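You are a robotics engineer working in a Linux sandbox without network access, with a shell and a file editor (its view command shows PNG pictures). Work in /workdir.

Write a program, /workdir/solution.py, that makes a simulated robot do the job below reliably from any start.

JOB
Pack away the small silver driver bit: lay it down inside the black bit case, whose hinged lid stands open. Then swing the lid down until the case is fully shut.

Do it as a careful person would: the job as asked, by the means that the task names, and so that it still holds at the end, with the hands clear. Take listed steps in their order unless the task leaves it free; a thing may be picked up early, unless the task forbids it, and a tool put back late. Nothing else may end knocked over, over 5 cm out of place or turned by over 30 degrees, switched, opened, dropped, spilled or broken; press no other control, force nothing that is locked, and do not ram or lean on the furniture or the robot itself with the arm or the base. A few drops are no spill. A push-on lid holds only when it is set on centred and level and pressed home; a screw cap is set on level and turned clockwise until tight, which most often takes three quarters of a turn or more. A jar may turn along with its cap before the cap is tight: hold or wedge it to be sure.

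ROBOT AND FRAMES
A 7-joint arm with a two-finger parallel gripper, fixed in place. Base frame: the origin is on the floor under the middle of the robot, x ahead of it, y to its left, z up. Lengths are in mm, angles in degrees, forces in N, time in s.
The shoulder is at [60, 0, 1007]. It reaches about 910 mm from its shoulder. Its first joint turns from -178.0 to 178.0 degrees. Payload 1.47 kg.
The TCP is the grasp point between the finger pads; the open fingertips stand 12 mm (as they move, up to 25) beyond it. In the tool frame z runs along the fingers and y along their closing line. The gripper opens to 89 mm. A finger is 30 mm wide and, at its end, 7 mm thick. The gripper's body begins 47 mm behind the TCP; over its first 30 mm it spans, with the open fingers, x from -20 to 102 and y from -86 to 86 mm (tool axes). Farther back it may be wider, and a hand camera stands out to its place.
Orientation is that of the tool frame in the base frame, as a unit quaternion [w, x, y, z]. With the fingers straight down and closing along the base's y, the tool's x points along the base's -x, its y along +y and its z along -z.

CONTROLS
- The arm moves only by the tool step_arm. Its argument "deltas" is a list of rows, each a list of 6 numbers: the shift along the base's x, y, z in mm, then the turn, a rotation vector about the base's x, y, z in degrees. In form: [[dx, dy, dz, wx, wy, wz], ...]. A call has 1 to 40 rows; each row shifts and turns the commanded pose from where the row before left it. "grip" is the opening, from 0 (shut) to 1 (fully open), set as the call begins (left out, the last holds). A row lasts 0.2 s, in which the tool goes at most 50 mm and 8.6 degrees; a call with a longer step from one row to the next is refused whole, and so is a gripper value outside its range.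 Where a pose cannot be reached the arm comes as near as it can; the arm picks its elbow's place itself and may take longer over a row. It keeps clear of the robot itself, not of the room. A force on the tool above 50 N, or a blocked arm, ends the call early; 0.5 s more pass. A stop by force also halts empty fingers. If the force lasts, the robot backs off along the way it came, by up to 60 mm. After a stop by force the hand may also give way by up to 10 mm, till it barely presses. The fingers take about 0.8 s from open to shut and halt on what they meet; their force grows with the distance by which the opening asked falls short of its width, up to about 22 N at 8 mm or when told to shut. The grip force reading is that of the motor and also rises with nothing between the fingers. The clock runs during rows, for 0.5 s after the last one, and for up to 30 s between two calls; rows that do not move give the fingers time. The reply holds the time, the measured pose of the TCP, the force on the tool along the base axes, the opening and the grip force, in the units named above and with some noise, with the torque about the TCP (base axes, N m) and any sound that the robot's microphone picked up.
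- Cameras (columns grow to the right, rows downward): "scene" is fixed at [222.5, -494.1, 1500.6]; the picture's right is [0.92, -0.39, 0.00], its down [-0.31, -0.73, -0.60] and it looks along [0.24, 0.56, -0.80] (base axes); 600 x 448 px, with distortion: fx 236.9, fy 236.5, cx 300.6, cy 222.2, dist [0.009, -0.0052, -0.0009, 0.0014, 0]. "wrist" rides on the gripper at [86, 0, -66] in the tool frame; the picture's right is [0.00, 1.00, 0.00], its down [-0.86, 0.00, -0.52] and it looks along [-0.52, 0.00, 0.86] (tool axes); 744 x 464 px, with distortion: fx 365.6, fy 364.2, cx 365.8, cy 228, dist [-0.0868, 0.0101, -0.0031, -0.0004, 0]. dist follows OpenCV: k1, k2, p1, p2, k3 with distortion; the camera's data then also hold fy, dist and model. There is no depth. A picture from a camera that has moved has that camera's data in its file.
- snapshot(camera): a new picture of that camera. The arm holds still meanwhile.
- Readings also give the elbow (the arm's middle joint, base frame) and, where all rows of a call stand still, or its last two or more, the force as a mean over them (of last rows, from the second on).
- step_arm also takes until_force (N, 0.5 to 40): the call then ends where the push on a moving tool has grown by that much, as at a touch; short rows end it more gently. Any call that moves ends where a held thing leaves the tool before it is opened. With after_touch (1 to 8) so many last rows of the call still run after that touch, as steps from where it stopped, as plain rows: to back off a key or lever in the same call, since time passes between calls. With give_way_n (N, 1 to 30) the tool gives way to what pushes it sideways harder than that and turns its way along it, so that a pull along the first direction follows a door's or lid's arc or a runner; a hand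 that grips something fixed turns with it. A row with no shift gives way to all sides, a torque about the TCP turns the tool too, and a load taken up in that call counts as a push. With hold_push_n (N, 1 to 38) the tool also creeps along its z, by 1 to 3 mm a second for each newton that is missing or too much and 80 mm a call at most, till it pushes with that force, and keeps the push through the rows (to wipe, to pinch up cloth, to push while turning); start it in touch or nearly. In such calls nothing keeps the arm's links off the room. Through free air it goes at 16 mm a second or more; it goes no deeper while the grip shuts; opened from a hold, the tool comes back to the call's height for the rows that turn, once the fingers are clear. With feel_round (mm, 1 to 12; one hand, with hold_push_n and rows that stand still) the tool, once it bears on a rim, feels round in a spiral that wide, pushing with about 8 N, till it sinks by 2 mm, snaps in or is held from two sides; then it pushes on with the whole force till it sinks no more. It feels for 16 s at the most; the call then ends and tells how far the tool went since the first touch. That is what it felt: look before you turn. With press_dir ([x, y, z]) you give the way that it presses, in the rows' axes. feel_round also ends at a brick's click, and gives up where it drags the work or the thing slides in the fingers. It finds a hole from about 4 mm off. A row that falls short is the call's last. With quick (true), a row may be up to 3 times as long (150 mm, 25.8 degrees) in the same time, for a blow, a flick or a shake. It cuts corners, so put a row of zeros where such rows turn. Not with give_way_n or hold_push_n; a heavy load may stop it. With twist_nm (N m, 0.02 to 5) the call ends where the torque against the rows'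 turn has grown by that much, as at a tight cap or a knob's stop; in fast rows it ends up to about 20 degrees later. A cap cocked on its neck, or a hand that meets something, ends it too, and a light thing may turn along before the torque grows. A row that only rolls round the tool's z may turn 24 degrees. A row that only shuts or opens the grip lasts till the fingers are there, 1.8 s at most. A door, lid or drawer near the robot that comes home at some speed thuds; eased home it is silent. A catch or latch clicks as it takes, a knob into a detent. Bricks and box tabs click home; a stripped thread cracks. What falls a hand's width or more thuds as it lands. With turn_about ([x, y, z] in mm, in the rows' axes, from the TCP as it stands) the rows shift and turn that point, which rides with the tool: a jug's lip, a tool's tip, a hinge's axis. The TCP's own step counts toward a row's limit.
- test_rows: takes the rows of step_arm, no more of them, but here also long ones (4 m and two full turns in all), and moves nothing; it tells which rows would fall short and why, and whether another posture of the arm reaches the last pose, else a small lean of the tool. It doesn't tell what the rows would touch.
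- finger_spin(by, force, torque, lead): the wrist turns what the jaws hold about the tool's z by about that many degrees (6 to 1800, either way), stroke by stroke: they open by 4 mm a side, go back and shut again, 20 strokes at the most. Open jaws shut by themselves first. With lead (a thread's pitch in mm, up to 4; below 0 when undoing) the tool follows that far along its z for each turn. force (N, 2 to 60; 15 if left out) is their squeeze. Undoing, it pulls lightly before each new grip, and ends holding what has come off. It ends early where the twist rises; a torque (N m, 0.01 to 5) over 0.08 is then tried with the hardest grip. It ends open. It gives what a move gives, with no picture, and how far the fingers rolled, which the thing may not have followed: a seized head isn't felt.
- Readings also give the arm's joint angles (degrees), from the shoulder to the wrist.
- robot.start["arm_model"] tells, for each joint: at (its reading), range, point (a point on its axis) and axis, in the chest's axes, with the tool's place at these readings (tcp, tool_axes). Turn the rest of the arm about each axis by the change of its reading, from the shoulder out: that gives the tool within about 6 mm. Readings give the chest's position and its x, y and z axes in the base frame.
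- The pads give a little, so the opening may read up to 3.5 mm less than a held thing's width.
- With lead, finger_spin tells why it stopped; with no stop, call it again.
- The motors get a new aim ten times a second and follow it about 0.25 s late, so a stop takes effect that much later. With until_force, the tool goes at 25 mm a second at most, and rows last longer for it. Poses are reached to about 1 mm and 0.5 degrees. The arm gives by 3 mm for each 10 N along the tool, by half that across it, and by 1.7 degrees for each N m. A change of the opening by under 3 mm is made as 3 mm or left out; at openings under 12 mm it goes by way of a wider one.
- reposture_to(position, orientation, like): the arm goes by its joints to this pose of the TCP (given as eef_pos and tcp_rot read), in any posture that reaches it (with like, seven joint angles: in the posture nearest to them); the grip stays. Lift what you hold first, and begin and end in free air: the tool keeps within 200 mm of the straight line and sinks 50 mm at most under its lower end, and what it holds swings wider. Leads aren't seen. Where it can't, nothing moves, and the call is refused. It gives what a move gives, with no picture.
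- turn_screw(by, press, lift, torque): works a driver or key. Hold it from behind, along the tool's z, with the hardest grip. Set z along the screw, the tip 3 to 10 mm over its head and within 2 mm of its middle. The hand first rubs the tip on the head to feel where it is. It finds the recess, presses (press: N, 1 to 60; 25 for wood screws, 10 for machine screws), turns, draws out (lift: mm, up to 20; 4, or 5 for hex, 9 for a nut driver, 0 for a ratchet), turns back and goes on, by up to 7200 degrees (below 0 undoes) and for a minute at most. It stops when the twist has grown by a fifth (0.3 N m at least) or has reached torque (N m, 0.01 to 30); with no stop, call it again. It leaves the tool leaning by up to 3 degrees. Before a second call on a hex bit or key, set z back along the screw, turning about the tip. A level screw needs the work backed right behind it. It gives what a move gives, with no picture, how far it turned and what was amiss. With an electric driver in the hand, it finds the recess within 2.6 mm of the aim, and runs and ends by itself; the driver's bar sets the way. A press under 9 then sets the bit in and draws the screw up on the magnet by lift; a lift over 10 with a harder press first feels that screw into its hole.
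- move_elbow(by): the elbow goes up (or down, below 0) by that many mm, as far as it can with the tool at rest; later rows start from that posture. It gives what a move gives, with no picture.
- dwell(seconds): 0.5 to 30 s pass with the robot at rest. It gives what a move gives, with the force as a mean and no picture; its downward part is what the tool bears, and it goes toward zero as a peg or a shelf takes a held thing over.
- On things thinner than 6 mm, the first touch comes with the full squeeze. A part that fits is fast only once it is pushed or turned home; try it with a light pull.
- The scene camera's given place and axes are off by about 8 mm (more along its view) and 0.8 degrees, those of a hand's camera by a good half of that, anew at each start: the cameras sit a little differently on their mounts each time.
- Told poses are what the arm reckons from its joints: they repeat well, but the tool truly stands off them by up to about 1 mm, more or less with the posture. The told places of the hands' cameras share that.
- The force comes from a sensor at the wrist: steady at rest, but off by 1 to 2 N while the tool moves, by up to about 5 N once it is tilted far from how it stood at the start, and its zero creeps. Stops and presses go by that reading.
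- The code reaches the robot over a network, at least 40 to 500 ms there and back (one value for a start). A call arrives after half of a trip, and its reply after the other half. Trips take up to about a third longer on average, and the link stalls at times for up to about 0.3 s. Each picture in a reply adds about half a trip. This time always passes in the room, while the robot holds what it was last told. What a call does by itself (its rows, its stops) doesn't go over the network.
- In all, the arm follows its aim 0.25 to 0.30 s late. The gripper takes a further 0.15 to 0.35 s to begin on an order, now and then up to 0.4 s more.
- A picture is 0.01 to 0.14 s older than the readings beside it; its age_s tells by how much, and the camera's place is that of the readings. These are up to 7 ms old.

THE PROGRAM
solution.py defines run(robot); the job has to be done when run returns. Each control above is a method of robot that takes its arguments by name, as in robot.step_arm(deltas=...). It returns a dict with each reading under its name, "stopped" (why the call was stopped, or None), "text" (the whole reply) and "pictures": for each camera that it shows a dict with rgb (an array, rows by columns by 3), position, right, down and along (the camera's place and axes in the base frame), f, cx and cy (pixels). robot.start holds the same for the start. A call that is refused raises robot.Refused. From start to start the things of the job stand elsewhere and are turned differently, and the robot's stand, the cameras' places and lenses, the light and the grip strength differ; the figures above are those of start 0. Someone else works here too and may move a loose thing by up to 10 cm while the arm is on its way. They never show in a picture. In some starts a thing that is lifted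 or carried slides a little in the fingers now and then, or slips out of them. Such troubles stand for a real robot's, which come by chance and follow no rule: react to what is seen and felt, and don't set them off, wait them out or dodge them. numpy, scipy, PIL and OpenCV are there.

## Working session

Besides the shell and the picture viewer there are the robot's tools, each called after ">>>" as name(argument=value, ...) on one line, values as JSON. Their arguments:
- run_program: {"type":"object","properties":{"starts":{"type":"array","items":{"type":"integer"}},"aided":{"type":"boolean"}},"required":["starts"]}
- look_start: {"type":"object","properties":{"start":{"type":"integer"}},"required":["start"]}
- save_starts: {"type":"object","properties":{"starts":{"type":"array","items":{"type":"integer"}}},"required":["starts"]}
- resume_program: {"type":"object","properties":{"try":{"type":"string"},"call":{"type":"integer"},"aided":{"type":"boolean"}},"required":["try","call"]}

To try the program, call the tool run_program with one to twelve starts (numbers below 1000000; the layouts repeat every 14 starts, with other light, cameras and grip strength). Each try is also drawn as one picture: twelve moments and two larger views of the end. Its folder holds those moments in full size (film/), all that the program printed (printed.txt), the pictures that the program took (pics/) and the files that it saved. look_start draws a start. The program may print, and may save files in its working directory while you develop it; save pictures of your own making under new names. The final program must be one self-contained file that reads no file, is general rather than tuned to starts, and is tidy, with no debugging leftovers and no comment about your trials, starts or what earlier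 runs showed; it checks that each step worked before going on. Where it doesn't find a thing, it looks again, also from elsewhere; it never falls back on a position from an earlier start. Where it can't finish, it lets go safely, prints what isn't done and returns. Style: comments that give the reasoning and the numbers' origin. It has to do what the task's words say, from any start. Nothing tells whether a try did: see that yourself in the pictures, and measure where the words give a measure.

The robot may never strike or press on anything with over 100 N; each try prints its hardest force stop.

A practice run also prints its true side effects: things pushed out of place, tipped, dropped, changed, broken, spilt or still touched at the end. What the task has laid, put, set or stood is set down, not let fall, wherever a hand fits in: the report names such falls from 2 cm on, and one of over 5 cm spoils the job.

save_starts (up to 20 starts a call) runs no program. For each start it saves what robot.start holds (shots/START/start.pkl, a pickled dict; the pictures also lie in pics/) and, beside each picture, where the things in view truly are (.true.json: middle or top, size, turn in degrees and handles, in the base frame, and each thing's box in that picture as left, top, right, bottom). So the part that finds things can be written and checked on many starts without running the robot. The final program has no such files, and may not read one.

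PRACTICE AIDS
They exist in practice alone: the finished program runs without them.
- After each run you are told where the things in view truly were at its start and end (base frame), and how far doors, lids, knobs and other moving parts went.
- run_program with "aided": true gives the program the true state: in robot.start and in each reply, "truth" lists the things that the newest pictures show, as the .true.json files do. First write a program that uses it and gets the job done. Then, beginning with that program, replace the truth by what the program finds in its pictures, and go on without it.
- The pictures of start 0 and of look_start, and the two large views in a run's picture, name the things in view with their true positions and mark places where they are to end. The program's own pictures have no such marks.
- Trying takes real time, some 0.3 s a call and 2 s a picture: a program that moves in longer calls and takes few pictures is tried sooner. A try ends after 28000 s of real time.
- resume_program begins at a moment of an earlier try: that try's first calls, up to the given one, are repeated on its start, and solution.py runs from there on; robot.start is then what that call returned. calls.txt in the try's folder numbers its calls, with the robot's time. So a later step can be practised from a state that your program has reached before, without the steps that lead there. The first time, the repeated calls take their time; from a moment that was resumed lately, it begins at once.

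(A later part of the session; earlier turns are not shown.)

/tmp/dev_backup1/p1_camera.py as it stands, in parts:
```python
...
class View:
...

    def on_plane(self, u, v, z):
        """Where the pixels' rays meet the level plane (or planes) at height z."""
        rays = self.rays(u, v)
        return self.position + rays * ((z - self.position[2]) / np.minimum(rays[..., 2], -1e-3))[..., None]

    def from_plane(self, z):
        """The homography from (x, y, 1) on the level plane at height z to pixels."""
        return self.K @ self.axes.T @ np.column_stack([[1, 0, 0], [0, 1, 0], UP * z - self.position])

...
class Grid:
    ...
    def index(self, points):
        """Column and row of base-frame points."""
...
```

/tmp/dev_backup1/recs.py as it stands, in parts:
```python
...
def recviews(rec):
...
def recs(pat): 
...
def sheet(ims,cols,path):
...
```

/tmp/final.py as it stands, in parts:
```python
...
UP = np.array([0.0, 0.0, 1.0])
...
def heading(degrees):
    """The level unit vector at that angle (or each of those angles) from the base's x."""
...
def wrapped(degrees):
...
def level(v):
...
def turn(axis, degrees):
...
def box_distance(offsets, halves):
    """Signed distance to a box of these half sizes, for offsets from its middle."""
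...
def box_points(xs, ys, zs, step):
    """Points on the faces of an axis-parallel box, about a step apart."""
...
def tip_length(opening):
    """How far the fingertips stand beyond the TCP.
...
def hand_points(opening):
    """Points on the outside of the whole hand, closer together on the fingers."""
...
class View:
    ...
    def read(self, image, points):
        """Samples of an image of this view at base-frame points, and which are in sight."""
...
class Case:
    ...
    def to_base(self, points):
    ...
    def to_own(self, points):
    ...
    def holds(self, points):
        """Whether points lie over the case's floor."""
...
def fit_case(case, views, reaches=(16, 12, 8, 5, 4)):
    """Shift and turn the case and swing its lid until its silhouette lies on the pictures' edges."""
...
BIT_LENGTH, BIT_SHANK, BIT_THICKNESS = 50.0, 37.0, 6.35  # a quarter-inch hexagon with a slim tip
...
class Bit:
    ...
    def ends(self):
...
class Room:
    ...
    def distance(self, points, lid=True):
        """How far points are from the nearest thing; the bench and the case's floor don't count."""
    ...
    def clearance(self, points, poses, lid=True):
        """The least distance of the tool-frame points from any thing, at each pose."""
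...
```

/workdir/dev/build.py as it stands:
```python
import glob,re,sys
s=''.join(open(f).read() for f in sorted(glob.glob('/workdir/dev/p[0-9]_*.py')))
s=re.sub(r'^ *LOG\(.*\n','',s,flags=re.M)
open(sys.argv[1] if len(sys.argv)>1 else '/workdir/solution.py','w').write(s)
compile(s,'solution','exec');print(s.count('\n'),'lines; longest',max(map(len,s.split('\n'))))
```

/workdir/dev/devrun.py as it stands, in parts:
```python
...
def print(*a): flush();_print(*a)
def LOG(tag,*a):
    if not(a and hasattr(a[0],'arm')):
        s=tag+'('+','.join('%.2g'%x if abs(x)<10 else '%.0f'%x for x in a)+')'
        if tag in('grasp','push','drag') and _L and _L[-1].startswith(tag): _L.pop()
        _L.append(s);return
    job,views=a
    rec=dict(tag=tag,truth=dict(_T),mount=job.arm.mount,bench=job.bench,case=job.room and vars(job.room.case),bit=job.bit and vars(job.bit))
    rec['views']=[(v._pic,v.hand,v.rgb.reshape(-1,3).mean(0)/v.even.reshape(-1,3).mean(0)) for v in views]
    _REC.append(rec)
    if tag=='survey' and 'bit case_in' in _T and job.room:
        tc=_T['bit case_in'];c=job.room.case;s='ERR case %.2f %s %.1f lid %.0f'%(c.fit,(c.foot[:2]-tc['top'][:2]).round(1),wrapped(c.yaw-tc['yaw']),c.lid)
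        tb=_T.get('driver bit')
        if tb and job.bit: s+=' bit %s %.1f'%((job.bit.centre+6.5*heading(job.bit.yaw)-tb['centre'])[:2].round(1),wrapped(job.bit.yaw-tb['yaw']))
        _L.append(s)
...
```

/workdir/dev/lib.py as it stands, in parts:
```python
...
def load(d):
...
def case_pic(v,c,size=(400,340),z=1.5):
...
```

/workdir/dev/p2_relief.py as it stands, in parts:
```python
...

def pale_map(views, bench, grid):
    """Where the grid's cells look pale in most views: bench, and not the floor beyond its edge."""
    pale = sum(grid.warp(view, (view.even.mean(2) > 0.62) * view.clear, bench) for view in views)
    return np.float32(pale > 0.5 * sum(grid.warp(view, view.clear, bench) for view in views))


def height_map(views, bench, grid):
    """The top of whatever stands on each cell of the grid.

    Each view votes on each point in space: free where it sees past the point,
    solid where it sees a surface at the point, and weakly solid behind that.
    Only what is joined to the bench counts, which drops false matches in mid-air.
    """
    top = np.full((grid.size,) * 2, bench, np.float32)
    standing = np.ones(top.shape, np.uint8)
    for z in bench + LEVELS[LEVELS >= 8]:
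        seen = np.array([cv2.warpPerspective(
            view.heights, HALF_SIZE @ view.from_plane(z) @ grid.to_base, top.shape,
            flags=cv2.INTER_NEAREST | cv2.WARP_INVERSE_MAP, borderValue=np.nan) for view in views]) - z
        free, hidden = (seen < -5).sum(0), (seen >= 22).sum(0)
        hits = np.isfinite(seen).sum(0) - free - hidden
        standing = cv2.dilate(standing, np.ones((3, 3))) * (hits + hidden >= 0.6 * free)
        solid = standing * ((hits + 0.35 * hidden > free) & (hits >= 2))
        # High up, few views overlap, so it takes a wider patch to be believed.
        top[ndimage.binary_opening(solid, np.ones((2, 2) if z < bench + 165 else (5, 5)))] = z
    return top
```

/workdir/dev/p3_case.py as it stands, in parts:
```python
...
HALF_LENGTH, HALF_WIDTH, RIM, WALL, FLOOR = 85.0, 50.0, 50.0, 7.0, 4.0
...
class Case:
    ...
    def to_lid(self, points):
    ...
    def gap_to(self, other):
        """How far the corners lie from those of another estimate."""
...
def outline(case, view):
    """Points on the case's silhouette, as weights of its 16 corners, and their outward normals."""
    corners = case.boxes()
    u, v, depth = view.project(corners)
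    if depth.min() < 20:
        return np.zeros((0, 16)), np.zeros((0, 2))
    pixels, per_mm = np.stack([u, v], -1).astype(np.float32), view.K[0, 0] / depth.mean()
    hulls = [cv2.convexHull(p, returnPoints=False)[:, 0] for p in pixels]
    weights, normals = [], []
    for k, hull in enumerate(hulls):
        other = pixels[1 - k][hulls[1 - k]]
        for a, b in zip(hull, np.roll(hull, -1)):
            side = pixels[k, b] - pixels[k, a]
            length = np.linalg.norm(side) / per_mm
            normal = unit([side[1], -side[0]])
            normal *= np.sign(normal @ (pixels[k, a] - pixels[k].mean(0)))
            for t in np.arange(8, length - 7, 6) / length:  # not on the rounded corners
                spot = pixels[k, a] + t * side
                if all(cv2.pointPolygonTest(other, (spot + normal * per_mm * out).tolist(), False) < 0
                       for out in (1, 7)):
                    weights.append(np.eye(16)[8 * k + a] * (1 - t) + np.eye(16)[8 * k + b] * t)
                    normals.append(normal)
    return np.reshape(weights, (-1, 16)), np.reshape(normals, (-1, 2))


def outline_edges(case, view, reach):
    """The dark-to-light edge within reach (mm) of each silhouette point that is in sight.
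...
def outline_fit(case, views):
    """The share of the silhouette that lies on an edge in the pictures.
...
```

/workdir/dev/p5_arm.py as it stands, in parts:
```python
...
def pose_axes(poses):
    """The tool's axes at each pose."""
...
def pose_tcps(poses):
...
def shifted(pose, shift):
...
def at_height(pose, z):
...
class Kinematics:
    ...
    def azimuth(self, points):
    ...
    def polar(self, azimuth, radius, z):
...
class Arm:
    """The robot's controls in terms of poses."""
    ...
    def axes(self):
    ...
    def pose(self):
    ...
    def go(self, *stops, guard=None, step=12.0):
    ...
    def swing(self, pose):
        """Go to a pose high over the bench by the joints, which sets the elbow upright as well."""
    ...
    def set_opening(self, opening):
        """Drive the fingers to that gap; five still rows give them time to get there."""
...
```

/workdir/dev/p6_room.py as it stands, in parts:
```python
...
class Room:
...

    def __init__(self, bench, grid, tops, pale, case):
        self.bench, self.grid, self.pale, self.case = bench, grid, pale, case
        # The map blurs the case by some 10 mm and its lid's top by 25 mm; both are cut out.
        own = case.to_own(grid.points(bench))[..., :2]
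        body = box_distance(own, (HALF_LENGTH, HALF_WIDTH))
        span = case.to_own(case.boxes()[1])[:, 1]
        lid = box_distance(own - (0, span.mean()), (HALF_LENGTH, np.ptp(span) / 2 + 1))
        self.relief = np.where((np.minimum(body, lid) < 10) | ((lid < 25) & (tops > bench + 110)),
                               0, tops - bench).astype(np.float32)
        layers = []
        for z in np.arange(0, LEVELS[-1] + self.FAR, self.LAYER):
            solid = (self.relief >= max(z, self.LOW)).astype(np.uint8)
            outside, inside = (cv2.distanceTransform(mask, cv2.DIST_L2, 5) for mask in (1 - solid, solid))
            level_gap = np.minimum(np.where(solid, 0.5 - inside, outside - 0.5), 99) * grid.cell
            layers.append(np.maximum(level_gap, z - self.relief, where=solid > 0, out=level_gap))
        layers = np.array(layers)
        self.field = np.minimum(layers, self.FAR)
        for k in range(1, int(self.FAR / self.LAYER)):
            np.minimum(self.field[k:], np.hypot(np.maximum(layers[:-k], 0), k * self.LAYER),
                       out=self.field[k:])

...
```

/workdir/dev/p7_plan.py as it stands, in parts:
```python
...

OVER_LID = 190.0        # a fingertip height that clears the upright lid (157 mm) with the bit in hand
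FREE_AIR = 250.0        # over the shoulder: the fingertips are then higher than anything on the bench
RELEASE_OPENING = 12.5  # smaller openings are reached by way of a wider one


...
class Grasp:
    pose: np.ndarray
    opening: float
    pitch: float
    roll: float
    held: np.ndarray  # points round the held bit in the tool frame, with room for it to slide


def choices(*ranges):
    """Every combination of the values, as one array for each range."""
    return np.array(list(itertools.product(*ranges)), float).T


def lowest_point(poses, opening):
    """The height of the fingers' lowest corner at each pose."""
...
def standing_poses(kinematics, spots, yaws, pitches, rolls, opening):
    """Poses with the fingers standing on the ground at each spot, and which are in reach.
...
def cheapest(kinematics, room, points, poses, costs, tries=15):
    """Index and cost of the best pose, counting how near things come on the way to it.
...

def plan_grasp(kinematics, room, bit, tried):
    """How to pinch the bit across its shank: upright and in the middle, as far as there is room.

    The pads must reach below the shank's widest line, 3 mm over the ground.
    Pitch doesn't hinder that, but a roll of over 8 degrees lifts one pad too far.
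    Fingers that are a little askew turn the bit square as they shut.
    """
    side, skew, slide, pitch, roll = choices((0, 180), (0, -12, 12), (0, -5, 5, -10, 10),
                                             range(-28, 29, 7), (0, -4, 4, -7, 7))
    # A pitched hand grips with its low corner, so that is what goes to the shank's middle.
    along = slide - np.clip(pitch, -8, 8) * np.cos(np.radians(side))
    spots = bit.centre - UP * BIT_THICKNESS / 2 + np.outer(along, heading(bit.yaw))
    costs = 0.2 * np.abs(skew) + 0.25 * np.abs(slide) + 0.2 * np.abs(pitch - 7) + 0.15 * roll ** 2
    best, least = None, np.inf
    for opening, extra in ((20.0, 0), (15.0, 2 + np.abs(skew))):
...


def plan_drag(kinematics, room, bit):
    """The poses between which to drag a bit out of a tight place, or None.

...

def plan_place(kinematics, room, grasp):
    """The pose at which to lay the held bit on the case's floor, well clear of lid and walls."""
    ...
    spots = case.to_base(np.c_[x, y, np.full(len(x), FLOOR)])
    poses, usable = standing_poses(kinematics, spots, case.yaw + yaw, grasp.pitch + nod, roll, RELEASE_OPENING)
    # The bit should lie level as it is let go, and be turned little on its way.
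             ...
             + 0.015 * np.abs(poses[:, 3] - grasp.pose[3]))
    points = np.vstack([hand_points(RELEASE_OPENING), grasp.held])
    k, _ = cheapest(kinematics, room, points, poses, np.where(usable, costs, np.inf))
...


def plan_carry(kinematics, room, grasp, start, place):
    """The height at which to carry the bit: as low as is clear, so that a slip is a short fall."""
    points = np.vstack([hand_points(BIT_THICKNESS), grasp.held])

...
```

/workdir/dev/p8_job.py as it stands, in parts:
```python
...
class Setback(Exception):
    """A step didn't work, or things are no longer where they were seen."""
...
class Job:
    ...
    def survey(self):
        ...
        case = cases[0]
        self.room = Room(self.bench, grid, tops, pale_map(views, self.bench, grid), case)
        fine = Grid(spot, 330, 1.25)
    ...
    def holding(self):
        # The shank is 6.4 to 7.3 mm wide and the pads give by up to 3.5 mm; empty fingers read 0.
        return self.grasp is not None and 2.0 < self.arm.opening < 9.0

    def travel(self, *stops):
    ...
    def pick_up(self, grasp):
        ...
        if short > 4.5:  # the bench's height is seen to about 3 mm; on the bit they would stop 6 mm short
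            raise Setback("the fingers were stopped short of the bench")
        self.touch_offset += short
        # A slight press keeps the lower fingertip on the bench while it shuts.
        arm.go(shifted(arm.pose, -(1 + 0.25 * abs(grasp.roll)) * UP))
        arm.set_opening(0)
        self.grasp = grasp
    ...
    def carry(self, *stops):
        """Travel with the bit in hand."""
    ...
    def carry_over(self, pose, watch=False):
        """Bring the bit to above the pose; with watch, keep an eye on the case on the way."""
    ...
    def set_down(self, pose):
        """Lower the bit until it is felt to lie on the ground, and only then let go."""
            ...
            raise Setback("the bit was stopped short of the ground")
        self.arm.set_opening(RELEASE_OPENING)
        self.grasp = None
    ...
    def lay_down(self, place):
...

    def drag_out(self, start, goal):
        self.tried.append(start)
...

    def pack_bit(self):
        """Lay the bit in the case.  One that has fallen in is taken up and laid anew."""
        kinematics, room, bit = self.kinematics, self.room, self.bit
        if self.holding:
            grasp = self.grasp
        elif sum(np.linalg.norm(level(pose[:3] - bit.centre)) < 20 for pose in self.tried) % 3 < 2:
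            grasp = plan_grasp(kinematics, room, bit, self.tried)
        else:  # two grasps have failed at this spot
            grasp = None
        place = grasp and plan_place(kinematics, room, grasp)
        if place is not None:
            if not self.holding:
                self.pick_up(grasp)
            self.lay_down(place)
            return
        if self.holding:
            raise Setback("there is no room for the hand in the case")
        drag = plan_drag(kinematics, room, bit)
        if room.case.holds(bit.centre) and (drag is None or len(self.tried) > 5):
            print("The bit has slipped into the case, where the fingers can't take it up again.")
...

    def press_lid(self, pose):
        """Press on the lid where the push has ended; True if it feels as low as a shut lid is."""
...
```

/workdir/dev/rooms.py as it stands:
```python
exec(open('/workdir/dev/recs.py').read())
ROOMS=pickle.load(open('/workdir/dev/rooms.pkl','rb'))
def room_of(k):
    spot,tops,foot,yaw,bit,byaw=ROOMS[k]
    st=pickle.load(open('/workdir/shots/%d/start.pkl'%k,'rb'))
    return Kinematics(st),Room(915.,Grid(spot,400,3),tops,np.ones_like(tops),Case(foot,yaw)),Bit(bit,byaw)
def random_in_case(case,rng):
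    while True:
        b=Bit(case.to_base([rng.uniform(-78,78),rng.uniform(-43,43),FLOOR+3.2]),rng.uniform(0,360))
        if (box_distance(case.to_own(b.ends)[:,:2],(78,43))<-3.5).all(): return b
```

View /workdir/runs/023_start206/film.png

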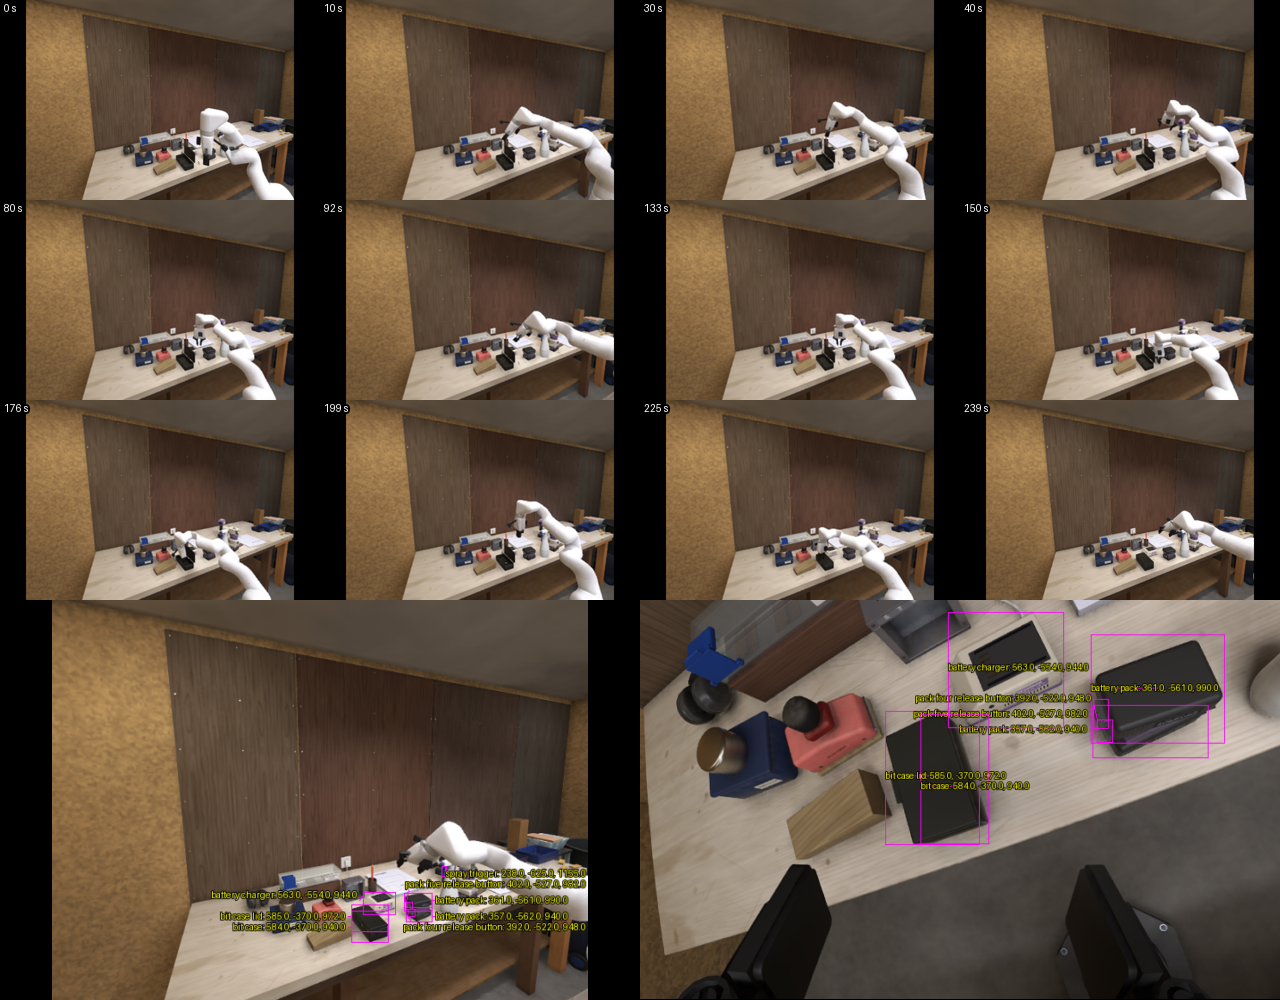

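```bash
cd /workdir; cat runs/023_start206/calls.txt | tr '\n' ';' | cut -c1-1900; echo; cat > /tmp/a.py <<'E'
exec(open('/workdir/dev/recs.py').read())
R=pickle.load(open('/workdir/runs/020_start150/rec.pkl','rb'))
r=R[3];v=recviews(r)[0];c=Case(**r['case']);s=fit_case(c,[v],(8,5,4));print(c,s)
sheet([case_pic(v,c,(700,600)),case_pic(v,s,(700,600))],2,'/tmp/s.png')
E
python /tmp/a.py
```

```text
1 1.3 s step_arm;2 5.1 s reposture_to;3 7.6 s reposture_to;4 8.0 s snapshot;5 10.3 s reposture_to;6 10.6 s snapshot;7 13.6 s reposture_to;8 13.9 s snapshot;9 17.1 s reposture_to;10 17.5 s snapshot;11 19.4 s reposture_to;12 19.7 s snapshot;13 29.9 s reposture_to;14 30.2 s snapshot;15 33.2 s reposture_to;16 33.6 s snapshot;17 35.4 s reposture_to;18 35.8 s snapshot;19 37.5 s reposture_to;20 37.9 s snapshot;21 40.1 s reposture_to;22 40.5 s snapshot;23 42.3 s reposture_to;24 42.6 s snapshot;25 44.6 s reposture_to;26 45.0 s snapshot;27 68.9 s reposture_to;28 71.5 s step_arm;29 80.1 s step_arm;30 80.5 s snapshot;31 84.1 s step_arm;32 87.0 s step_arm;33 89.3 s reposture_to;34 89.7 s snapshot;35 92.0 s reposture_to;36 92.3 s snapshot;37 94.1 s reposture_to;38 94.5 s snapshot;39 96.2 s reposture_to;40 96.6 s snapshot;41 98.8 s reposture_to;42 99.2 s snapshot;43 101.0 s reposture_to;44 101.3 s snapshot;45 103.1 s reposture_to;46 103.5 s snapshot;47 122.2 s reposture_to;48 124.9 s step_arm;49 133.4 s step_arm;50 133.7 s snapshot;51 141.4 s step_arm;52 141.8 s snapshot;53 143.9 s step_arm;54 146.1 s step_arm;55 147.4 s step_arm;56 150.2 s step_arm;57 159.9 s step_arm;58 160.2 s snapshot;59 167.6 s step_arm;60 168.0 s snapshot;61 176.3 s step_arm;62 178.3 s step_arm;63 180.4 s step_arm;64 185.6 s step_arm;65 185.9 s snapshot;66 190.6 s step_arm;67 190.9 s snapshot;68 198.6 s step_arm;69 200.8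 s reposture_to;70 203.3 s step_arm;71 213.0 s step_arm;72 213.4 s snapshot;73 223.2 s step_arm;74 225.3 s step_arm;75 230.3 s step_arm;76 233.2 s step_arm;77 235.6 s reposture_to;78 236.0 s snapshot;79 238.2 s reposture_to;80 238.6 s snapshot;

Case(foot=array([ 584.88648898, -369.45388007,  914.        ]), yaw=np.float64(133.56943029376836), lid=np.float64(90.40181209352004), fit=0.9197207678883071) Case(foot=array([ 586.55899237, -356.58936234,  914.        ]), yaw=np.float64(145.77527461209885), lid=np.float64(90.95037050533638), fit=0.49411764705882355)
```

View /tmp/s.png

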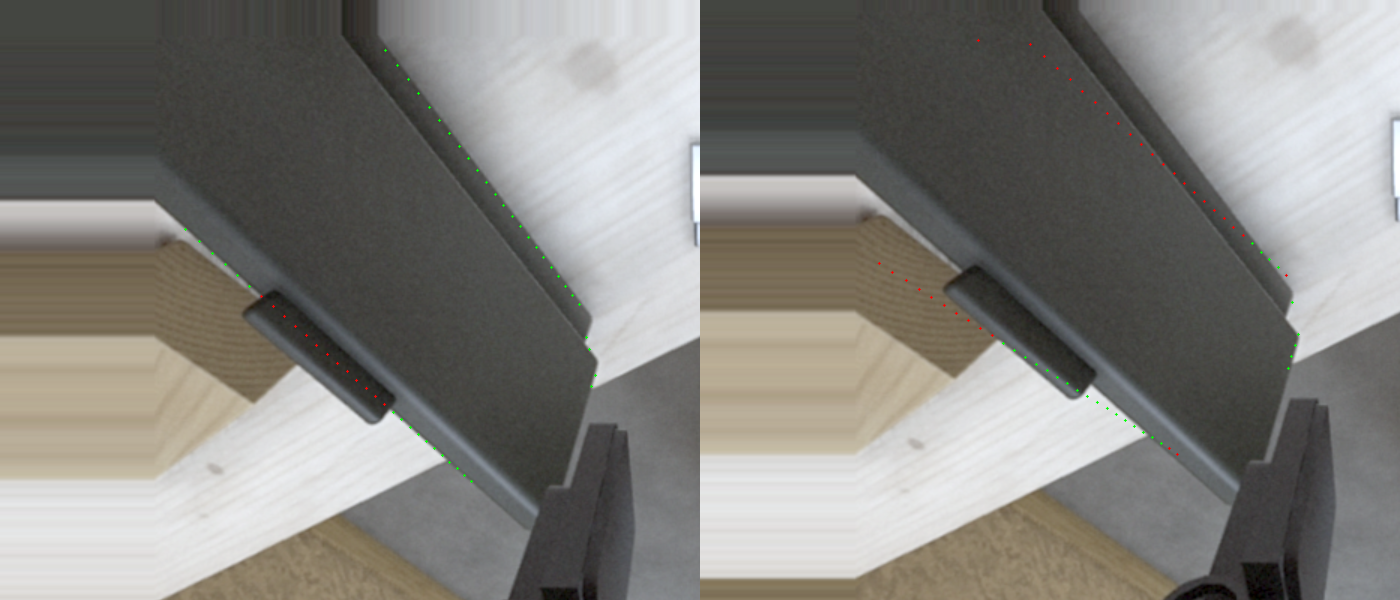

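```bash
cd /workdir; python - <<'E'
p='/workdir/dev/p3_case.py';s=open(p).read()
def rep(a,b):
    global s
    assert s.count(a)==1,(s.count(a),a)
    s=s.replace(a,b)
rep('''            for t in np.arange(8, length - 7, 6) / length:  # not on the rounded corners
                spot = pixels[k, a] + t * side
''','''            places = np.arange(8, length - 7, 6) / length  # not on the rounded corners
            if np.allclose(case.to_lid(corners[k, [a, b]])[:, 1], 2 * HALF_WIDTH - 2) and a // 4 != b // 4:
                places = places[np.abs(places - 0.5) > 0.16]  # nor at the tab on the lid's free edge
            for t in places:
                spot = pixels[k, a] + t * side
''')
open(p,'w').write(s)
p='/workdir/dev/p1_camera.py';s=open(p).read()
a=s.index('    def on_plane(');b=s.index('    def from_plane(')
s=s[:a]+s[b:]
open(p,'w').write(s)
E
cat > /tmp/a.py <<'E'
exec(open('/workdir/dev/recs.py').read())
from multiprocessing import Pool
def one(d):
    rng=np.random.default_rng(1)
    try: R=pickle.load(open(d+'/rec.pkl','rb'))
    except Exception: return []
    out=[]
    for k,r in enumerate(R):
        if r['tag']!='glance' or not r['case'] or 'bit case_in' not in r['truth']: continue
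        c=Case(**r['case']);t=r['truth']['bit case_in']
        if np.linalg.norm(c.foot[:2]-t['top'][:2])>5 or abs(wrapped(c.yaw-t['yaw']))>2: continue
        v=recviews(r)[0]
        if r['views'][0][1][0][2]<915+80: continue
        for dist in (0,12,20,35,70):
            cc=replace(c,foot=c.foot+dist*heading(rng.uniform(0,360)))
            n=len(outline_edges(cc,v,7)[0])
            if n<40: continue
            s=fit_case(cc,[v],(8,5,4))
            out.append((d[-12:],k,dist,n,outline_fit(cc,[v]),s.fit,s.gap_to(cc)))
    return out
if __name__=='__main__':
    ds=[d for d in sorted(glob.glob('/workdir/runs/0[12]*')) if int(d.split('/')[-1][:3])>=15]
    with Pool(2) as p: O=sum(p.map(one,ds),[])
    A=np.array([o[2:] for o in O])
    for dist in (0,12,20,35,70):
        a=A[A[:,0]==dist]
        cur=(a[:,3]<.33)|(a[:,4]>9)
        mx=np.where(a[:,2]>=a[:,3],a[:,2]<.33,cur)
        print(dist,len(a),'cur',cur.mean().round(3),'max',mx.mean().round(3))
    for o in O:
        if o[2]==0 and (o[5]<.5 or o[6]>6): print(o[:4],np.round(o[4:],2))
E
python /tmp/a.py; grep -n "on_plane" dev/p*.py
```

```text
0 128 cur 0.0 max 0.0
12 129 cur 0.938 max 0.938
20 127 cur 0.882 max 0.874
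35 129 cur 0.946 max 0.946
70 105 cur 0.99 max 0.99
('016_start103', 1, 0, 62) [0.47 0.46 1.49]
('016_start103', 4, 0, 40) [0.   0.4  6.05]
('016_start103', 7, 0, 77) [0.31 0.76 7.49]
('016_start103', 10, 0, 57) [0.12 0.5  7.79]
('017_start109', 6, 0, 86) [0.45 0.44 1.84]
('017_start109', 7, 0, 51) [0.43 0.45 7.99]
('019_start134', 7, 0, 61) [0.21 0.41 4.35]
('019_start138', 12, 0, 55) [0.53 0.6  6.71]
```

```bash
cd /workdir; cat > solution.py <<'E'
import glob,pickle
exec(open('/workdir/dev/rooms.py').read())
np.set_printoptions(legacy='1.25',suppress=True,precision=1)
def run(robot):
    arm=Arm(robot);K=arm.kinematics;_,room,_=room_of(3)
    def bit():
        for cam in ('wrist','scene'):
            r=robot.snapshot(camera=cam)
            for t in r['truth']:
                if t['name']=='driver bit': return np.array(t['centre'],float),t['yaw'],t.get('size')
        return np.zeros(3),0,0
    c=ROOMS[3][4];home=c.copy()
    arm.go(at_height(arm.pose,1290),step=30)
    arm.swing(np.r_[K.polar(K.azimuth(c),450,1260),K.azimuth(c),0,0]);arm.set_opening(62)
    arm.go(np.r_[c[:2],1100,K.azimuth(c),0,0]);c,y,sz=bit();print(sz)
    for pitch,off,skew,slide in [(0,0,0,0),(0,8,0,0),(0,11,0,3),(0,13,0,-3),(0,-12,0,0),(3,11,0,0),(-3,11,0,0),(0,9,8,0),(0,14.5,0,0)]:
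        yaw=np.array([y+90+(0 if abs(wrapped(y+90-K.azimuth(c)))<90 else 180)+skew])
        p,ok=standing_poses(K,(level(c)+UP*915+slide*heading(y))[None]-off*heading(yaw),yaw,np.array([pitch]),np.array([0.]),62.)
        p=p[0];cl=room.clearance(hand_points(62.),p[None])[0]
        arm.go(at_height(p,max(arm.pose[2],950)),step=25,guard=None);arm.go(shifted(p,12*UP),guard=8)
        arm.go(shifted(p,-10*UP),guard=2.5,step=5);short=arm.pose[2]-p[2]
        arm.go(shifted(arm.pose,1.5*UP));q=arm.pose
        arm.set_opening(0);w=arm.opening;f=arm.state['contact_force']
        arm.go(shifted(q,15*UP));c1,y1,_=bit();w1=arm.opening
        arm.go(shifted(q,-5*UP),guard=2.5,step=5);arm.set_opening(62)
        arm.go(at_height(arm.pose,975))
        c2,y2,_=bit()
        print((pitch,off,skew,slide),'cl %.0f short %.1f'%(cl,short),'w',w,w1,f,'lifted',c1-c,wrapped(y1-y),'after',c2-c,wrapped(y2-y))
        c,y=c2,y2
E
```

```text
(no output)
```

>>> run_program(starts=[143], aided=true)

```text
start 143: the program ran to its end; ended at 167 s after 104 calls; force stops 0; side effects: none; picture: runs/024_start143/film.png
truly, at the start (base frame, mm): driver bit middle [361.0, -375.0, 918.0], turned 103.0 degrees; bit case top [513.0, -309.0, 919.0], turned -77.0 degrees; bit case lid middle [568.0, -296.0, 1016.0], turned to 90.1 degrees (shut 0.0, open 105.0); spray trigger middle [203.0, -589.0, 1155.0], turned to -0.0 degrees (shut 0.0, open 20.0); pack five release button middle [366.0, -492.0, 982.0], slid to -0.0 (shut 0.0, open 4.0); battery pack middle [326.0, -526.0, 990.0], turned -140.0 degrees; pack four release button middle [357.0, -487.0, 948.0], slid to -0.0 (shut 0.0, open 4.0); battery pack middle [322.0, -527.0, 940.0], turned -131.0 degrees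; bit case middle [513.0, -309.0, 940.0], turned -77.0 degrees; spray bottle middle [175.0, -617.0, 1062.0], turned -135.0 degrees; battery charger middle [527.0, -519.0, 944.0], turned -135.0 degrees
truly, at the end (base frame, mm): driver bit middle [361.0, -375.0, 918.0], turned 105.0 degrees; bit case top [513.0, -309.0, 919.0], turned -77.0 degrees; bit case lid middle [568.0, -296.0, 1016.0], turned to 90.1 degrees (shut 0.0, open 105.0); pack five release button middle [366.0, -492.0, 982.0], slid to -0.0 (shut 0.0, open 4.0); pack four release button middle [357.0, -487.0, 948.0], slid to -0.0 (shut 0.0, open 4.0); battery pack middle [326.0, -526.0, 990.0], turned -140.0 degrees; battery pack middle [322.0, -527.0, 940.0], turned -131.0 degrees; bit case middle [513.0, -309.0, 940.0], turned -77.0 degrees; battery charger middle [527.0, -519.0, 944.0], turned -135.0 degrees; spray bottle middle [175.0, -617.0, 1062.0], turned -135.0 degrees; flat carpenter pencil middle [590.0, -683.0, 1007.0], turned -135.0 degrees; drill guide middle [686.0, -566.0, 974.0], turned -135.0 degrees; pencil cup middle [590.0, -683.0, 955.0], turned -135.0 degrees; timber wedge middle [705.0, -200.0, 944.0], turned -131.0 degrees; hand sander middle [768.0, -335.0, 984.0], turned -130.0 degrees
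truly, parts that move: bit case lid turns from 0 (shut) to 105 (open) degrees: 90.1 at the start, 90.1 to 90.1 on the way, 90.1 at the end; spray trigger turns from 0 (shut) to 20 (open) degrees: -0 at the start, -0 to -0 on the way, -0 at the end; pack five release button slides from 0 (shut) to 4 (open) mm: -0 at the start, -0 to -0 on the way, -0 at the end; pack four release button slides from 0 (shut) to 4 (open) mm: -0 at the start, -0 to -0 on the way, -0 at the end
[50.0, 7.0, 6.0]
(0, 0, 0, 0) cl 17 short 0.7 w 49.9 49.9 [-0.5, 0.2, 2.5] lifted [-1.  0. 13.] 0.0 after [-1. -1.  0.] 0.0
(0, 8, 0, 0) cl 11 short 0.4 w 49.9 49.9 [-0.5, -0.2, 2.3] lifted [ 0.  0. 13.] 1.0 after [0. 1. 0.] 1.0
(0, 11, 0, 3) cl 11 short 0.4 w 49.9 49.9 [-0.5, 0.0, 2.5] lifted [-1.  3. 13.] -1.0 after [0. 3. 0.] 0.0
(0, 13, 0, -3) cl 9 short 0.7 w 49.9 49.9 [-0.2, -0.9, 2.2] lifted [ 0. -4. 13.] 0.0 after [ 1. -3.  0.] 0.0
(0, -12, 0, 0) cl 26 short 0.8 w 49.9 49.9 [-0.2, 0.0, 2.3] lifted [-1.  0. 13.] 0.0 after [0. 0. 0.] 0.0
(3, 11, 0, 0) cl 14 short 0.4 w 49.9 49.9 [0.0, -0.3, 1.7] lifted [ 0.  0. 13.] 0.0 after [-1.  0.  0.] 0.0
(-3, 11, 0, 0) cl 7 short 0.4 w 49.9 49.9 [0.0, 0.0, 2.4] lifted [ 0.  1. 12.] 0.0 after [0. 0. 0.] 0.0
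(0, 9, 8, 0) cl 19 short 0.6 w 49.9 49.9 [-0.6, -1.0, 2.2] lifted [ 0.  0. 13.] 0.0 after [0. 0. 0.] 1.0
(0, 14.5, 0, 0) cl 8 short 0.8 w 49.9 49.9 [-0.3, 0.2, 1.7] lifted [ 0.  0. 12.] 0.0 after [1. 0. 0.] 0.0
```

```bash
cd /workdir; cp dev/loader.txt solution.py; mkdir -p dev/old; cp dev/p*.py dev/old/; python - <<'E'
p='/workdir/dev/p7_plan.py';s=open(p).read()
def rep(a,b):
    global s
    assert s.count(a)==1,(s.count(a),a)
    s=s.replace(a,b)
rep('''OVER_LID = 190.0        # a fingertip height that clears the upright lid (157 mm) with the bit in hand
FREE_AIR = 250.0        # over the shoulder: the fingertips are then higher than anything on the bench
RELEASE_OPENING = 12.5  # smaller openings are reached by way of a wider one
''','''OVER_LID = 190.0  # a fingertip height that clears the upright lid (157 mm) with the bit in hand
FREE_AIR = 250.0  # over the shoulder: the fingertips are then higher than anything on the bench
''')
rep('''    pose: np.ndarray
    opening: float
    pitch: float
    roll: float
    held: np.ndarray  # points round the held bit in the tool frame, with room for it to slide
''','''    pose: np.ndarray
    opening: float    # the fingers' gap on the way down
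    width: float      # and their gap on the bit
    pitch: float
    roll: float
    held: np.ndarray  # points round the held bit in the tool frame, with room for it to slide
    cost: float

    @property
    def release(self):
        """The gap for letting go: openings under 12 mm are reached by way of a wider one."""
        return self.width + 6.2
''')
a=s.index('def plan_grasp(');b=s.index('def plan_drag(')
s=s[:a]+'''def pinches(bit):
    """The kinds of pinch: each with its opening, width, and the spots, yaws, pitches, rolls and costs to try.

    The pads must reach below the bit's axis, 3 mm over the ground; that limits the tilt.
    """
    ground = bit.centre - UP * BIT_THICKNESS / 2
    # Across the shank.  Fingers that are a little askew turn the bit square as they shut,
    # and a pitched hand grips with its low corner, so that is what goes to the shank's middle.
    side, skew, slide, pitch, roll = choices((0, 180), (0, -12, 12), (0, -5, 5, -10, 10),
                                             range(-28, 29, 7), (0, -4, 4, -7, 7))
    spots = ground + np.outer(slide - np.clip(pitch, -8, 8) * np.cos(np.radians(side)), heading(bit.yaw))
    costs = 0.2 * np.abs(skew) + 0.25 * np.abs(slide) + 0.2 * np.abs(pitch - 7) + 0.15 * roll ** 2
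    yield 20.0, BIT_THICKNESS, spots, bit.yaw + side + skew, pitch, roll, costs
    yield 15.0, BIT_THICKNESS, spots, bit.yaw + side + skew, pitch, roll, costs + 2 + np.abs(skew)
    # End to end, for a bit that lies along a wall: the pads hold it right out to their edges.
    side, skew, slide, aside, pitch = choices((90, 270), (0, -7, 7), (0, -2, 2), (0, -6, 6, -10, 10, -13, 13),
                                              (0, -3, 3, -7, 7, -14, 14, -21, 21, -28, 28))
    yaws = bit.yaw + side + skew
    spots = level(bit.ends.mean(0)) + UP * ground[2] + np.outer(slide, heading(bit.yaw)) - aside[:, None] * heading(yaws)
    lift = (15 - aside * np.sign(pitch)) * np.sin(np.radians(np.abs(pitch)))
    costs = 20 + np.abs(skew) + np.abs(slide) + 0.03 * aside ** 2 + 0.1 * np.abs(pitch) + 2 * lift
    yield 60.0, BIT_LENGTH, spots, yaws, pitch, 0 * pitch, np.where(lift < 1.8, costs, np.inf)


def plan_grasps(kinematics, room, bit, tried):
    """The best grasp of each kind for which there is room, the very best first."""
    around = box_points((-BIT_SHANK / 2 - 5, BIT_LENGTH - BIT_SHANK / 2 + 5), (-4, 4), (-3, 4), 8)
    grasps = []
    for opening, width, spots, yaws, pitch, roll, costs in pinches(bit):
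        poses, usable = standing_poses(kinematics, spots, yaws, pitch, roll, opening)
        for pose in tried:  # what didn't work once is tried again only if nothing else is nearly as good
            costs = costs + 8 * (np.linalg.norm(poses - pose, axis=1) < 20)
        k, cost = cheapest(kinematics, room, hand_points(opening), poses, np.where(usable, costs, np.inf))
        if k is not None:
            square = turn(UP, yaws[k] - 90 * round((yaws[k] - bit.yaw) / 90))
            held = (around @ square.T + bit.centre - pose_tcps(poses[k])) @ pose_axes(poses[k])[0]
            grasps.append(Grasp(poses[k], opening, width, pitch[k], roll[k], held, cost))
    return sorted(grasps, key=lambda grasp: grasp.cost)


'''+s[b:]
rep('grasp.pitch + nod, roll, RELEASE_OPENING)','grasp.pitch + nod, roll, grasp.width)')
rep('hand_points(RELEASE_OPENING)','hand_points(grasp.release)')
rep('hand_points(BIT_THICKNESS), grasp.held','hand_points(grasp.width), grasp.held')
open(p,'w').write(s)
E
cat > /tmp/a.py <<'E'
exec(open('/workdir/dev/rooms.py').read())
from multiprocessing import Pool
def random_out(room,bit0,rng):
    while True:
        t=rng.uniform();c=bit0.centre*t+(1-t)*room.case.foot+rng.normal(0,35,3);c[2]=918.2
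        b=Bit(c,rng.uniform(0,360));P=np.linspace(*b.ends,8)
        if box_distance(room.case.to_own(P)[:,:2],(85,50)).min()>3.3 and room.distance(P+8*UP).min()>1: return b
def one(k):
    rng=np.random.default_rng(k);K,room,bit=room_of(k)
    G=plan_grasps(K,room,bit,[]);line='%d '%k+' '.join('%d:%.0f%s'%(g.opening,g.cost,'' if plan_place(K,room,g) is not None else '!') for g in G)
    res=[]
    for kind in (0,1):
        for i in range(12):
            b=random_in_case(room.case,rng) if kind==0 else random_out(room,bit,rng)
            G=[g for g in plan_grasps(K,room,b,[])]
            ok=[g for g in G if plan_place(K,room,g) is not None]
            res.append((kind,any(g.width<10 for g in ok),bool(ok),bool(G),bool(ok) or plan_drag(K,room,b) is not None))
    return line,res
if __name__=='__main__':
    with Pool(2) as p: O=p.map(one,range(14))
    for l,r in O: r=np.array(r);print(l,'|',r[:12,1:].sum(0),r[12:,1:].sum(0))
    A=np.array(sum((r for _,r in O),[]))
    for kind in (0,1): print(kind,A[A[:,0]==kind,1:].mean(0))
E
time OMP_NUM_THREADS=1 python /tmp/a.py
```

```text
Still running in the background as job /tmp/bash_jobs.1000/c261fc355b39 (pid 4511).
```

```bash
ps aux | grep a.py | head -5; cat /tmp/bash_jobs.1000/c261fc355b39/stdout /tmp/bash_jobs.1000/c261fc355b39/stderr
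```

```text
agent     4846  0.0  0.0   4320  2644 ?        S    07:51   0:00 grep a.py
```

```bash
cat /tmp/bash_jobs.1000/c261fc355b39/stdout /tmp/bash_jobs.1000/c261fc355b39/stderr
```

```text
0 20:1 15:3 60:23 | [ 8  9  9 11] [11 12 12 12]
1 20:9 15:15 60:24 | [ 5  8  8 11] [12 12 12 12]
2 20:1 15:3 | [ 7 10 10 12] [12 12 12 12]
3 20:0 15:2 60:21 | [ 7  8  8 12] [12 12 12 12]
4 15:32 20:37 60:52 | [ 9  9  9 12] [ 6  7  7 11]
5 20:4 15:6 | [10 11 11 12] [12 12 12 12]
6 20:2 15:4 60:23 | [11 11 11 12] [10 12 12 12]
7 20:2 15:4 60:24 | [ 8  8  8 11] [10 10 10 11]
8 20:5 15:6 | [ 9 11 11 12] [12 12 12 12]
9 20:3 15:5 60:35 | [ 8  8  8 12] [11 11 11 12]
10 20:2 15:3 60:22 | [ 7  9  9 12] [10 11 11 12]
11 20:10 15:10 60:72 | [10 10 10 12] [10 10 10 12]
12 20:2 15:4 | [ 8  9  9 12] [12 12 12 12]
13 20:2 15:4 60:23 | [ 9 10 10 12] [10 12 12 12]
0 [0.69047619 0.7797619  0.7797619  0.98214286]
1 [0.89285714 0.93452381 0.93452381 0.98809524]

real	25m20.823s
user	43m47.917s
sys	0m10.773s
```

```bash
cd /workdir; python - <<'E'
def edit(p,pairs=(),cuts=()):
    s=open(p).read()
    for a,b in cuts:
        i=s.index(a);j=s.index(b,i);s=s[:i]+s[j:]
    for a,b in pairs:
        assert s.count(a)==1,(s.count(a),a)
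        s=s.replace(a,b)
    open(p,'w').write(s)
edit('dev/p2_relief.py',cuts=[('def pale_map(','def height_map(')])
edit('dev/p6_room.py',[('bench, grid, tops, pale, case','bench, grid, tops, case'),('self.bench, self.grid, self.pale, self.case = bench, grid, pale, case','self.bench, self.grid, self.case = bench, grid, case')])
edit('dev/p7_plan.py',[('''    spots = level(bit.ends.mean(0)) + UP * ground[2] + np.outer(slide, heading(bit.yaw)) - aside[:, None] * heading(yaws)
''','''    spots = (ground + np.outer(slide + (BIT_LENGTH - BIT_SHANK) / 2, heading(bit.yaw))
             - aside[:, None] * heading(yaws))
'''),
('''        """The gap for letting go: openings under 12 mm are reached by way of a wider one."""''','''        """The gap for letting go; any under 12 mm would be reached by way of a wider one."""''')],cuts=[('def plan_drag(','def plan_place(')])
edit('dev/rooms.py',[('tops,np.ones_like(tops),','tops,')])
s=open('dev/p8_job.py').read()
a=s.index('    def drag_out(');b=s.index('    def press_lid(')
s=s[:a]+'''    def pack_bit(self):
        """Lay the bit in the case.  One that has fallen in is taken up and laid anew."""
        kinematics, room = self.kinematics, self.room
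        fallen_in = not self.holding and room.case.holds(self.bit.centre)
        if not (fallen_in and len(self.tried) >= 3):
            for grasp in [self.grasp] if self.holding else plan_grasps(kinematics, room, self.bit, self.tried):
                place = plan_place(kinematics, room, grasp)
                if place is not None:
                    LOG("grasp", grasp.opening, grasp.pitch, grasp.roll, grasp.cost)
                    if not self.holding:
                        self.pick_up(grasp)
                    self.lay_down(place)
                    return
        if not fallen_in:
            raise Setback("there is no room for the hand at the bit or in the case")
        print("The bit has slipped into the case, where the fingers can't take it up again.")
        self.laid = True

'''+s[b:]
open('dev/p8_job.py','w').write(s)
edit('dev/p8_job.py',[('tops, pale_map(views, self.bench, grid), case','tops, case'),
('''        # The shank is 6.4 to 7.3 mm wide and the pads give by up to 3.5 mm; empty fingers read 0.
        return self.grasp is not None and 2.0 < self.arm.opening < 9.0
''','''        # The pads give by up to 3.5 mm, and the shank is 1 mm wider over its corners; empty fingers read 0.
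        return self.grasp is not None and -4.5 < self.arm.opening - self.grasp.width < 2.7
'''),
('''        # A slight press keeps the lower fingertip on the bench while it shuts.
        arm.go(shifted(arm.pose, -(1 + 0.25 * abs(grasp.roll)) * UP))
''','''        # A slight press keeps the lower fingertip on the ground; shutting adds to it or takes from it.
        press = 1 + 0.25 * abs(grasp.roll) - max(tip_length(grasp.width) - tip_length(grasp.opening), 0)
        arm.go(shifted(arm.pose, -press * UP))
'''),
('self.arm.set_opening(RELEASE_OPENING)','self.arm.set_opening(self.grasp.release)'),
('the fingers were stopped short of the bench','the fingers were stopped short of the ground')])
E
cat > dev/inject.py <<'E'
# dev only: fault injection, chosen by layout
exec(open('/workdir/dev/injspec.py').read())
import pickle
_B={k:v[4][:2] for k,v in pickle.load(open('/workdir/dev/rooms.pkl','rb')).items()}
_S={'done':False,'spec':None}
def _spec():
    if _S['spec'] is None:
        c=_S['job'].bit.centre[:2]
        k=min(_B,key=lambda k:np.hypot(*np.subtract(_B[k],c)))
        _S['spec']=SPEC.get(k,('none',))
        print('INJECT',k,[x for x in _S['spec'] if not callable(x)])
    return _S['spec']
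def _once(kind):
    if not _S['done'] and _spec()[0]==kind: _S['done']=True;return True
    return False
def _movecase(job,d):
    c=job.room.case;job.room.case=replace(c,foot=c.foot+c.axes@[d[0],d[1],0]);return job.room.case.foot-c.foot
_survey,_lay,_shut,_follow,_pg,_pp,_back=Job.survey,Job.lay_down,Job.shut_lid,Arm.follow,plan_grasps,plan_place,Job.put_back
def survey(job):
    _S['job']=job;_survey(job)
    if _once('bit'): job.bit=replace(job.bit,centre=job.bit.centre+[*_spec()[1],0])
    if _once('case0'): _movecase(job,_spec()[1])
def lay(job,place):
    if _once('case1'): place=shifted(place,_movecase(job,_spec()[1]))
    if _once('noplace') or _once('noback') or _once('back'): job.carry_over(place);raise Setback('injected')
    if _once('wall'):  # lay the bit by a wall of the case, as if it had fallen there
        c=job.room.case;x,y,yaw=_spec()[1]
        job.carry_over(place);job.carry(shifted(place,25*UP))
        p=place.copy();p[3]+=wrapped(c.yaw+yaw-p[3]);p[4:]=0;p[:2]=c.to_base([x,y,0])[:2]
        job.carry(shifted(p,25*UP));job.set_down(p);raise Setback('injected')
    _S['laying']=True
    try: _lay(job,place)
    finally: _S['laying']=False
def shut(job):
    if _once('case2'): _movecase(job,_spec()[1])
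    if _once('resurvey'): raise Setback('injected')
    _shut(job)
def follow(arm,poses,guard=None):
    if _S.get('laying') and not _S['done'] and _spec()[0]=='slip':
        job=_S['job'];own=job.room.case.to_own(poses[:,:3]);d=box_distance(own[:,:2],(85,50))
        hit=np.flatnonzero(_spec()[1](d,own[:,2]))
        if len(hit):
            _S['done']=True;_follow(arm,poses[:hit[0]+1],guard);print('SLIP at',own[hit[0]].round())
            arm.set_opening(20);arm.set_opening(0);return False
    return _follow(arm,poses,guard)
def plan_grasps(*a):
    g=_pg(*a)
    return [x for x in g if x.width>20] or g if _spec()[0]=='ends' or (_spec()[0]=='wall' and _S['done']) else g
def plan_place(k,r,g): return None if _spec()[0]=='noplace' and _S['done'] else _pp(k,r,g)
def back(job):
    if job.holding and _spec()[0]=='noback': return
    _back(job)
Job.survey,Job.lay_down,Job.shut_lid,Arm.follow,Job.put_back=survey,lay,shut,follow,back
E
cat > dev/injspec.py <<'E'
SPEC={0:('noback',),1:('ends',),4:('back',),6:('wall',(0,-25,270)),9:('ends',),13:('noplace',)}
E
python dev/build.py /tmp/built.py; cat solution.py
```

```text
1523 lines; longest 116
exec(compile(open('/workdir/dev/devrun.py').read(),'devrun','exec'))
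```

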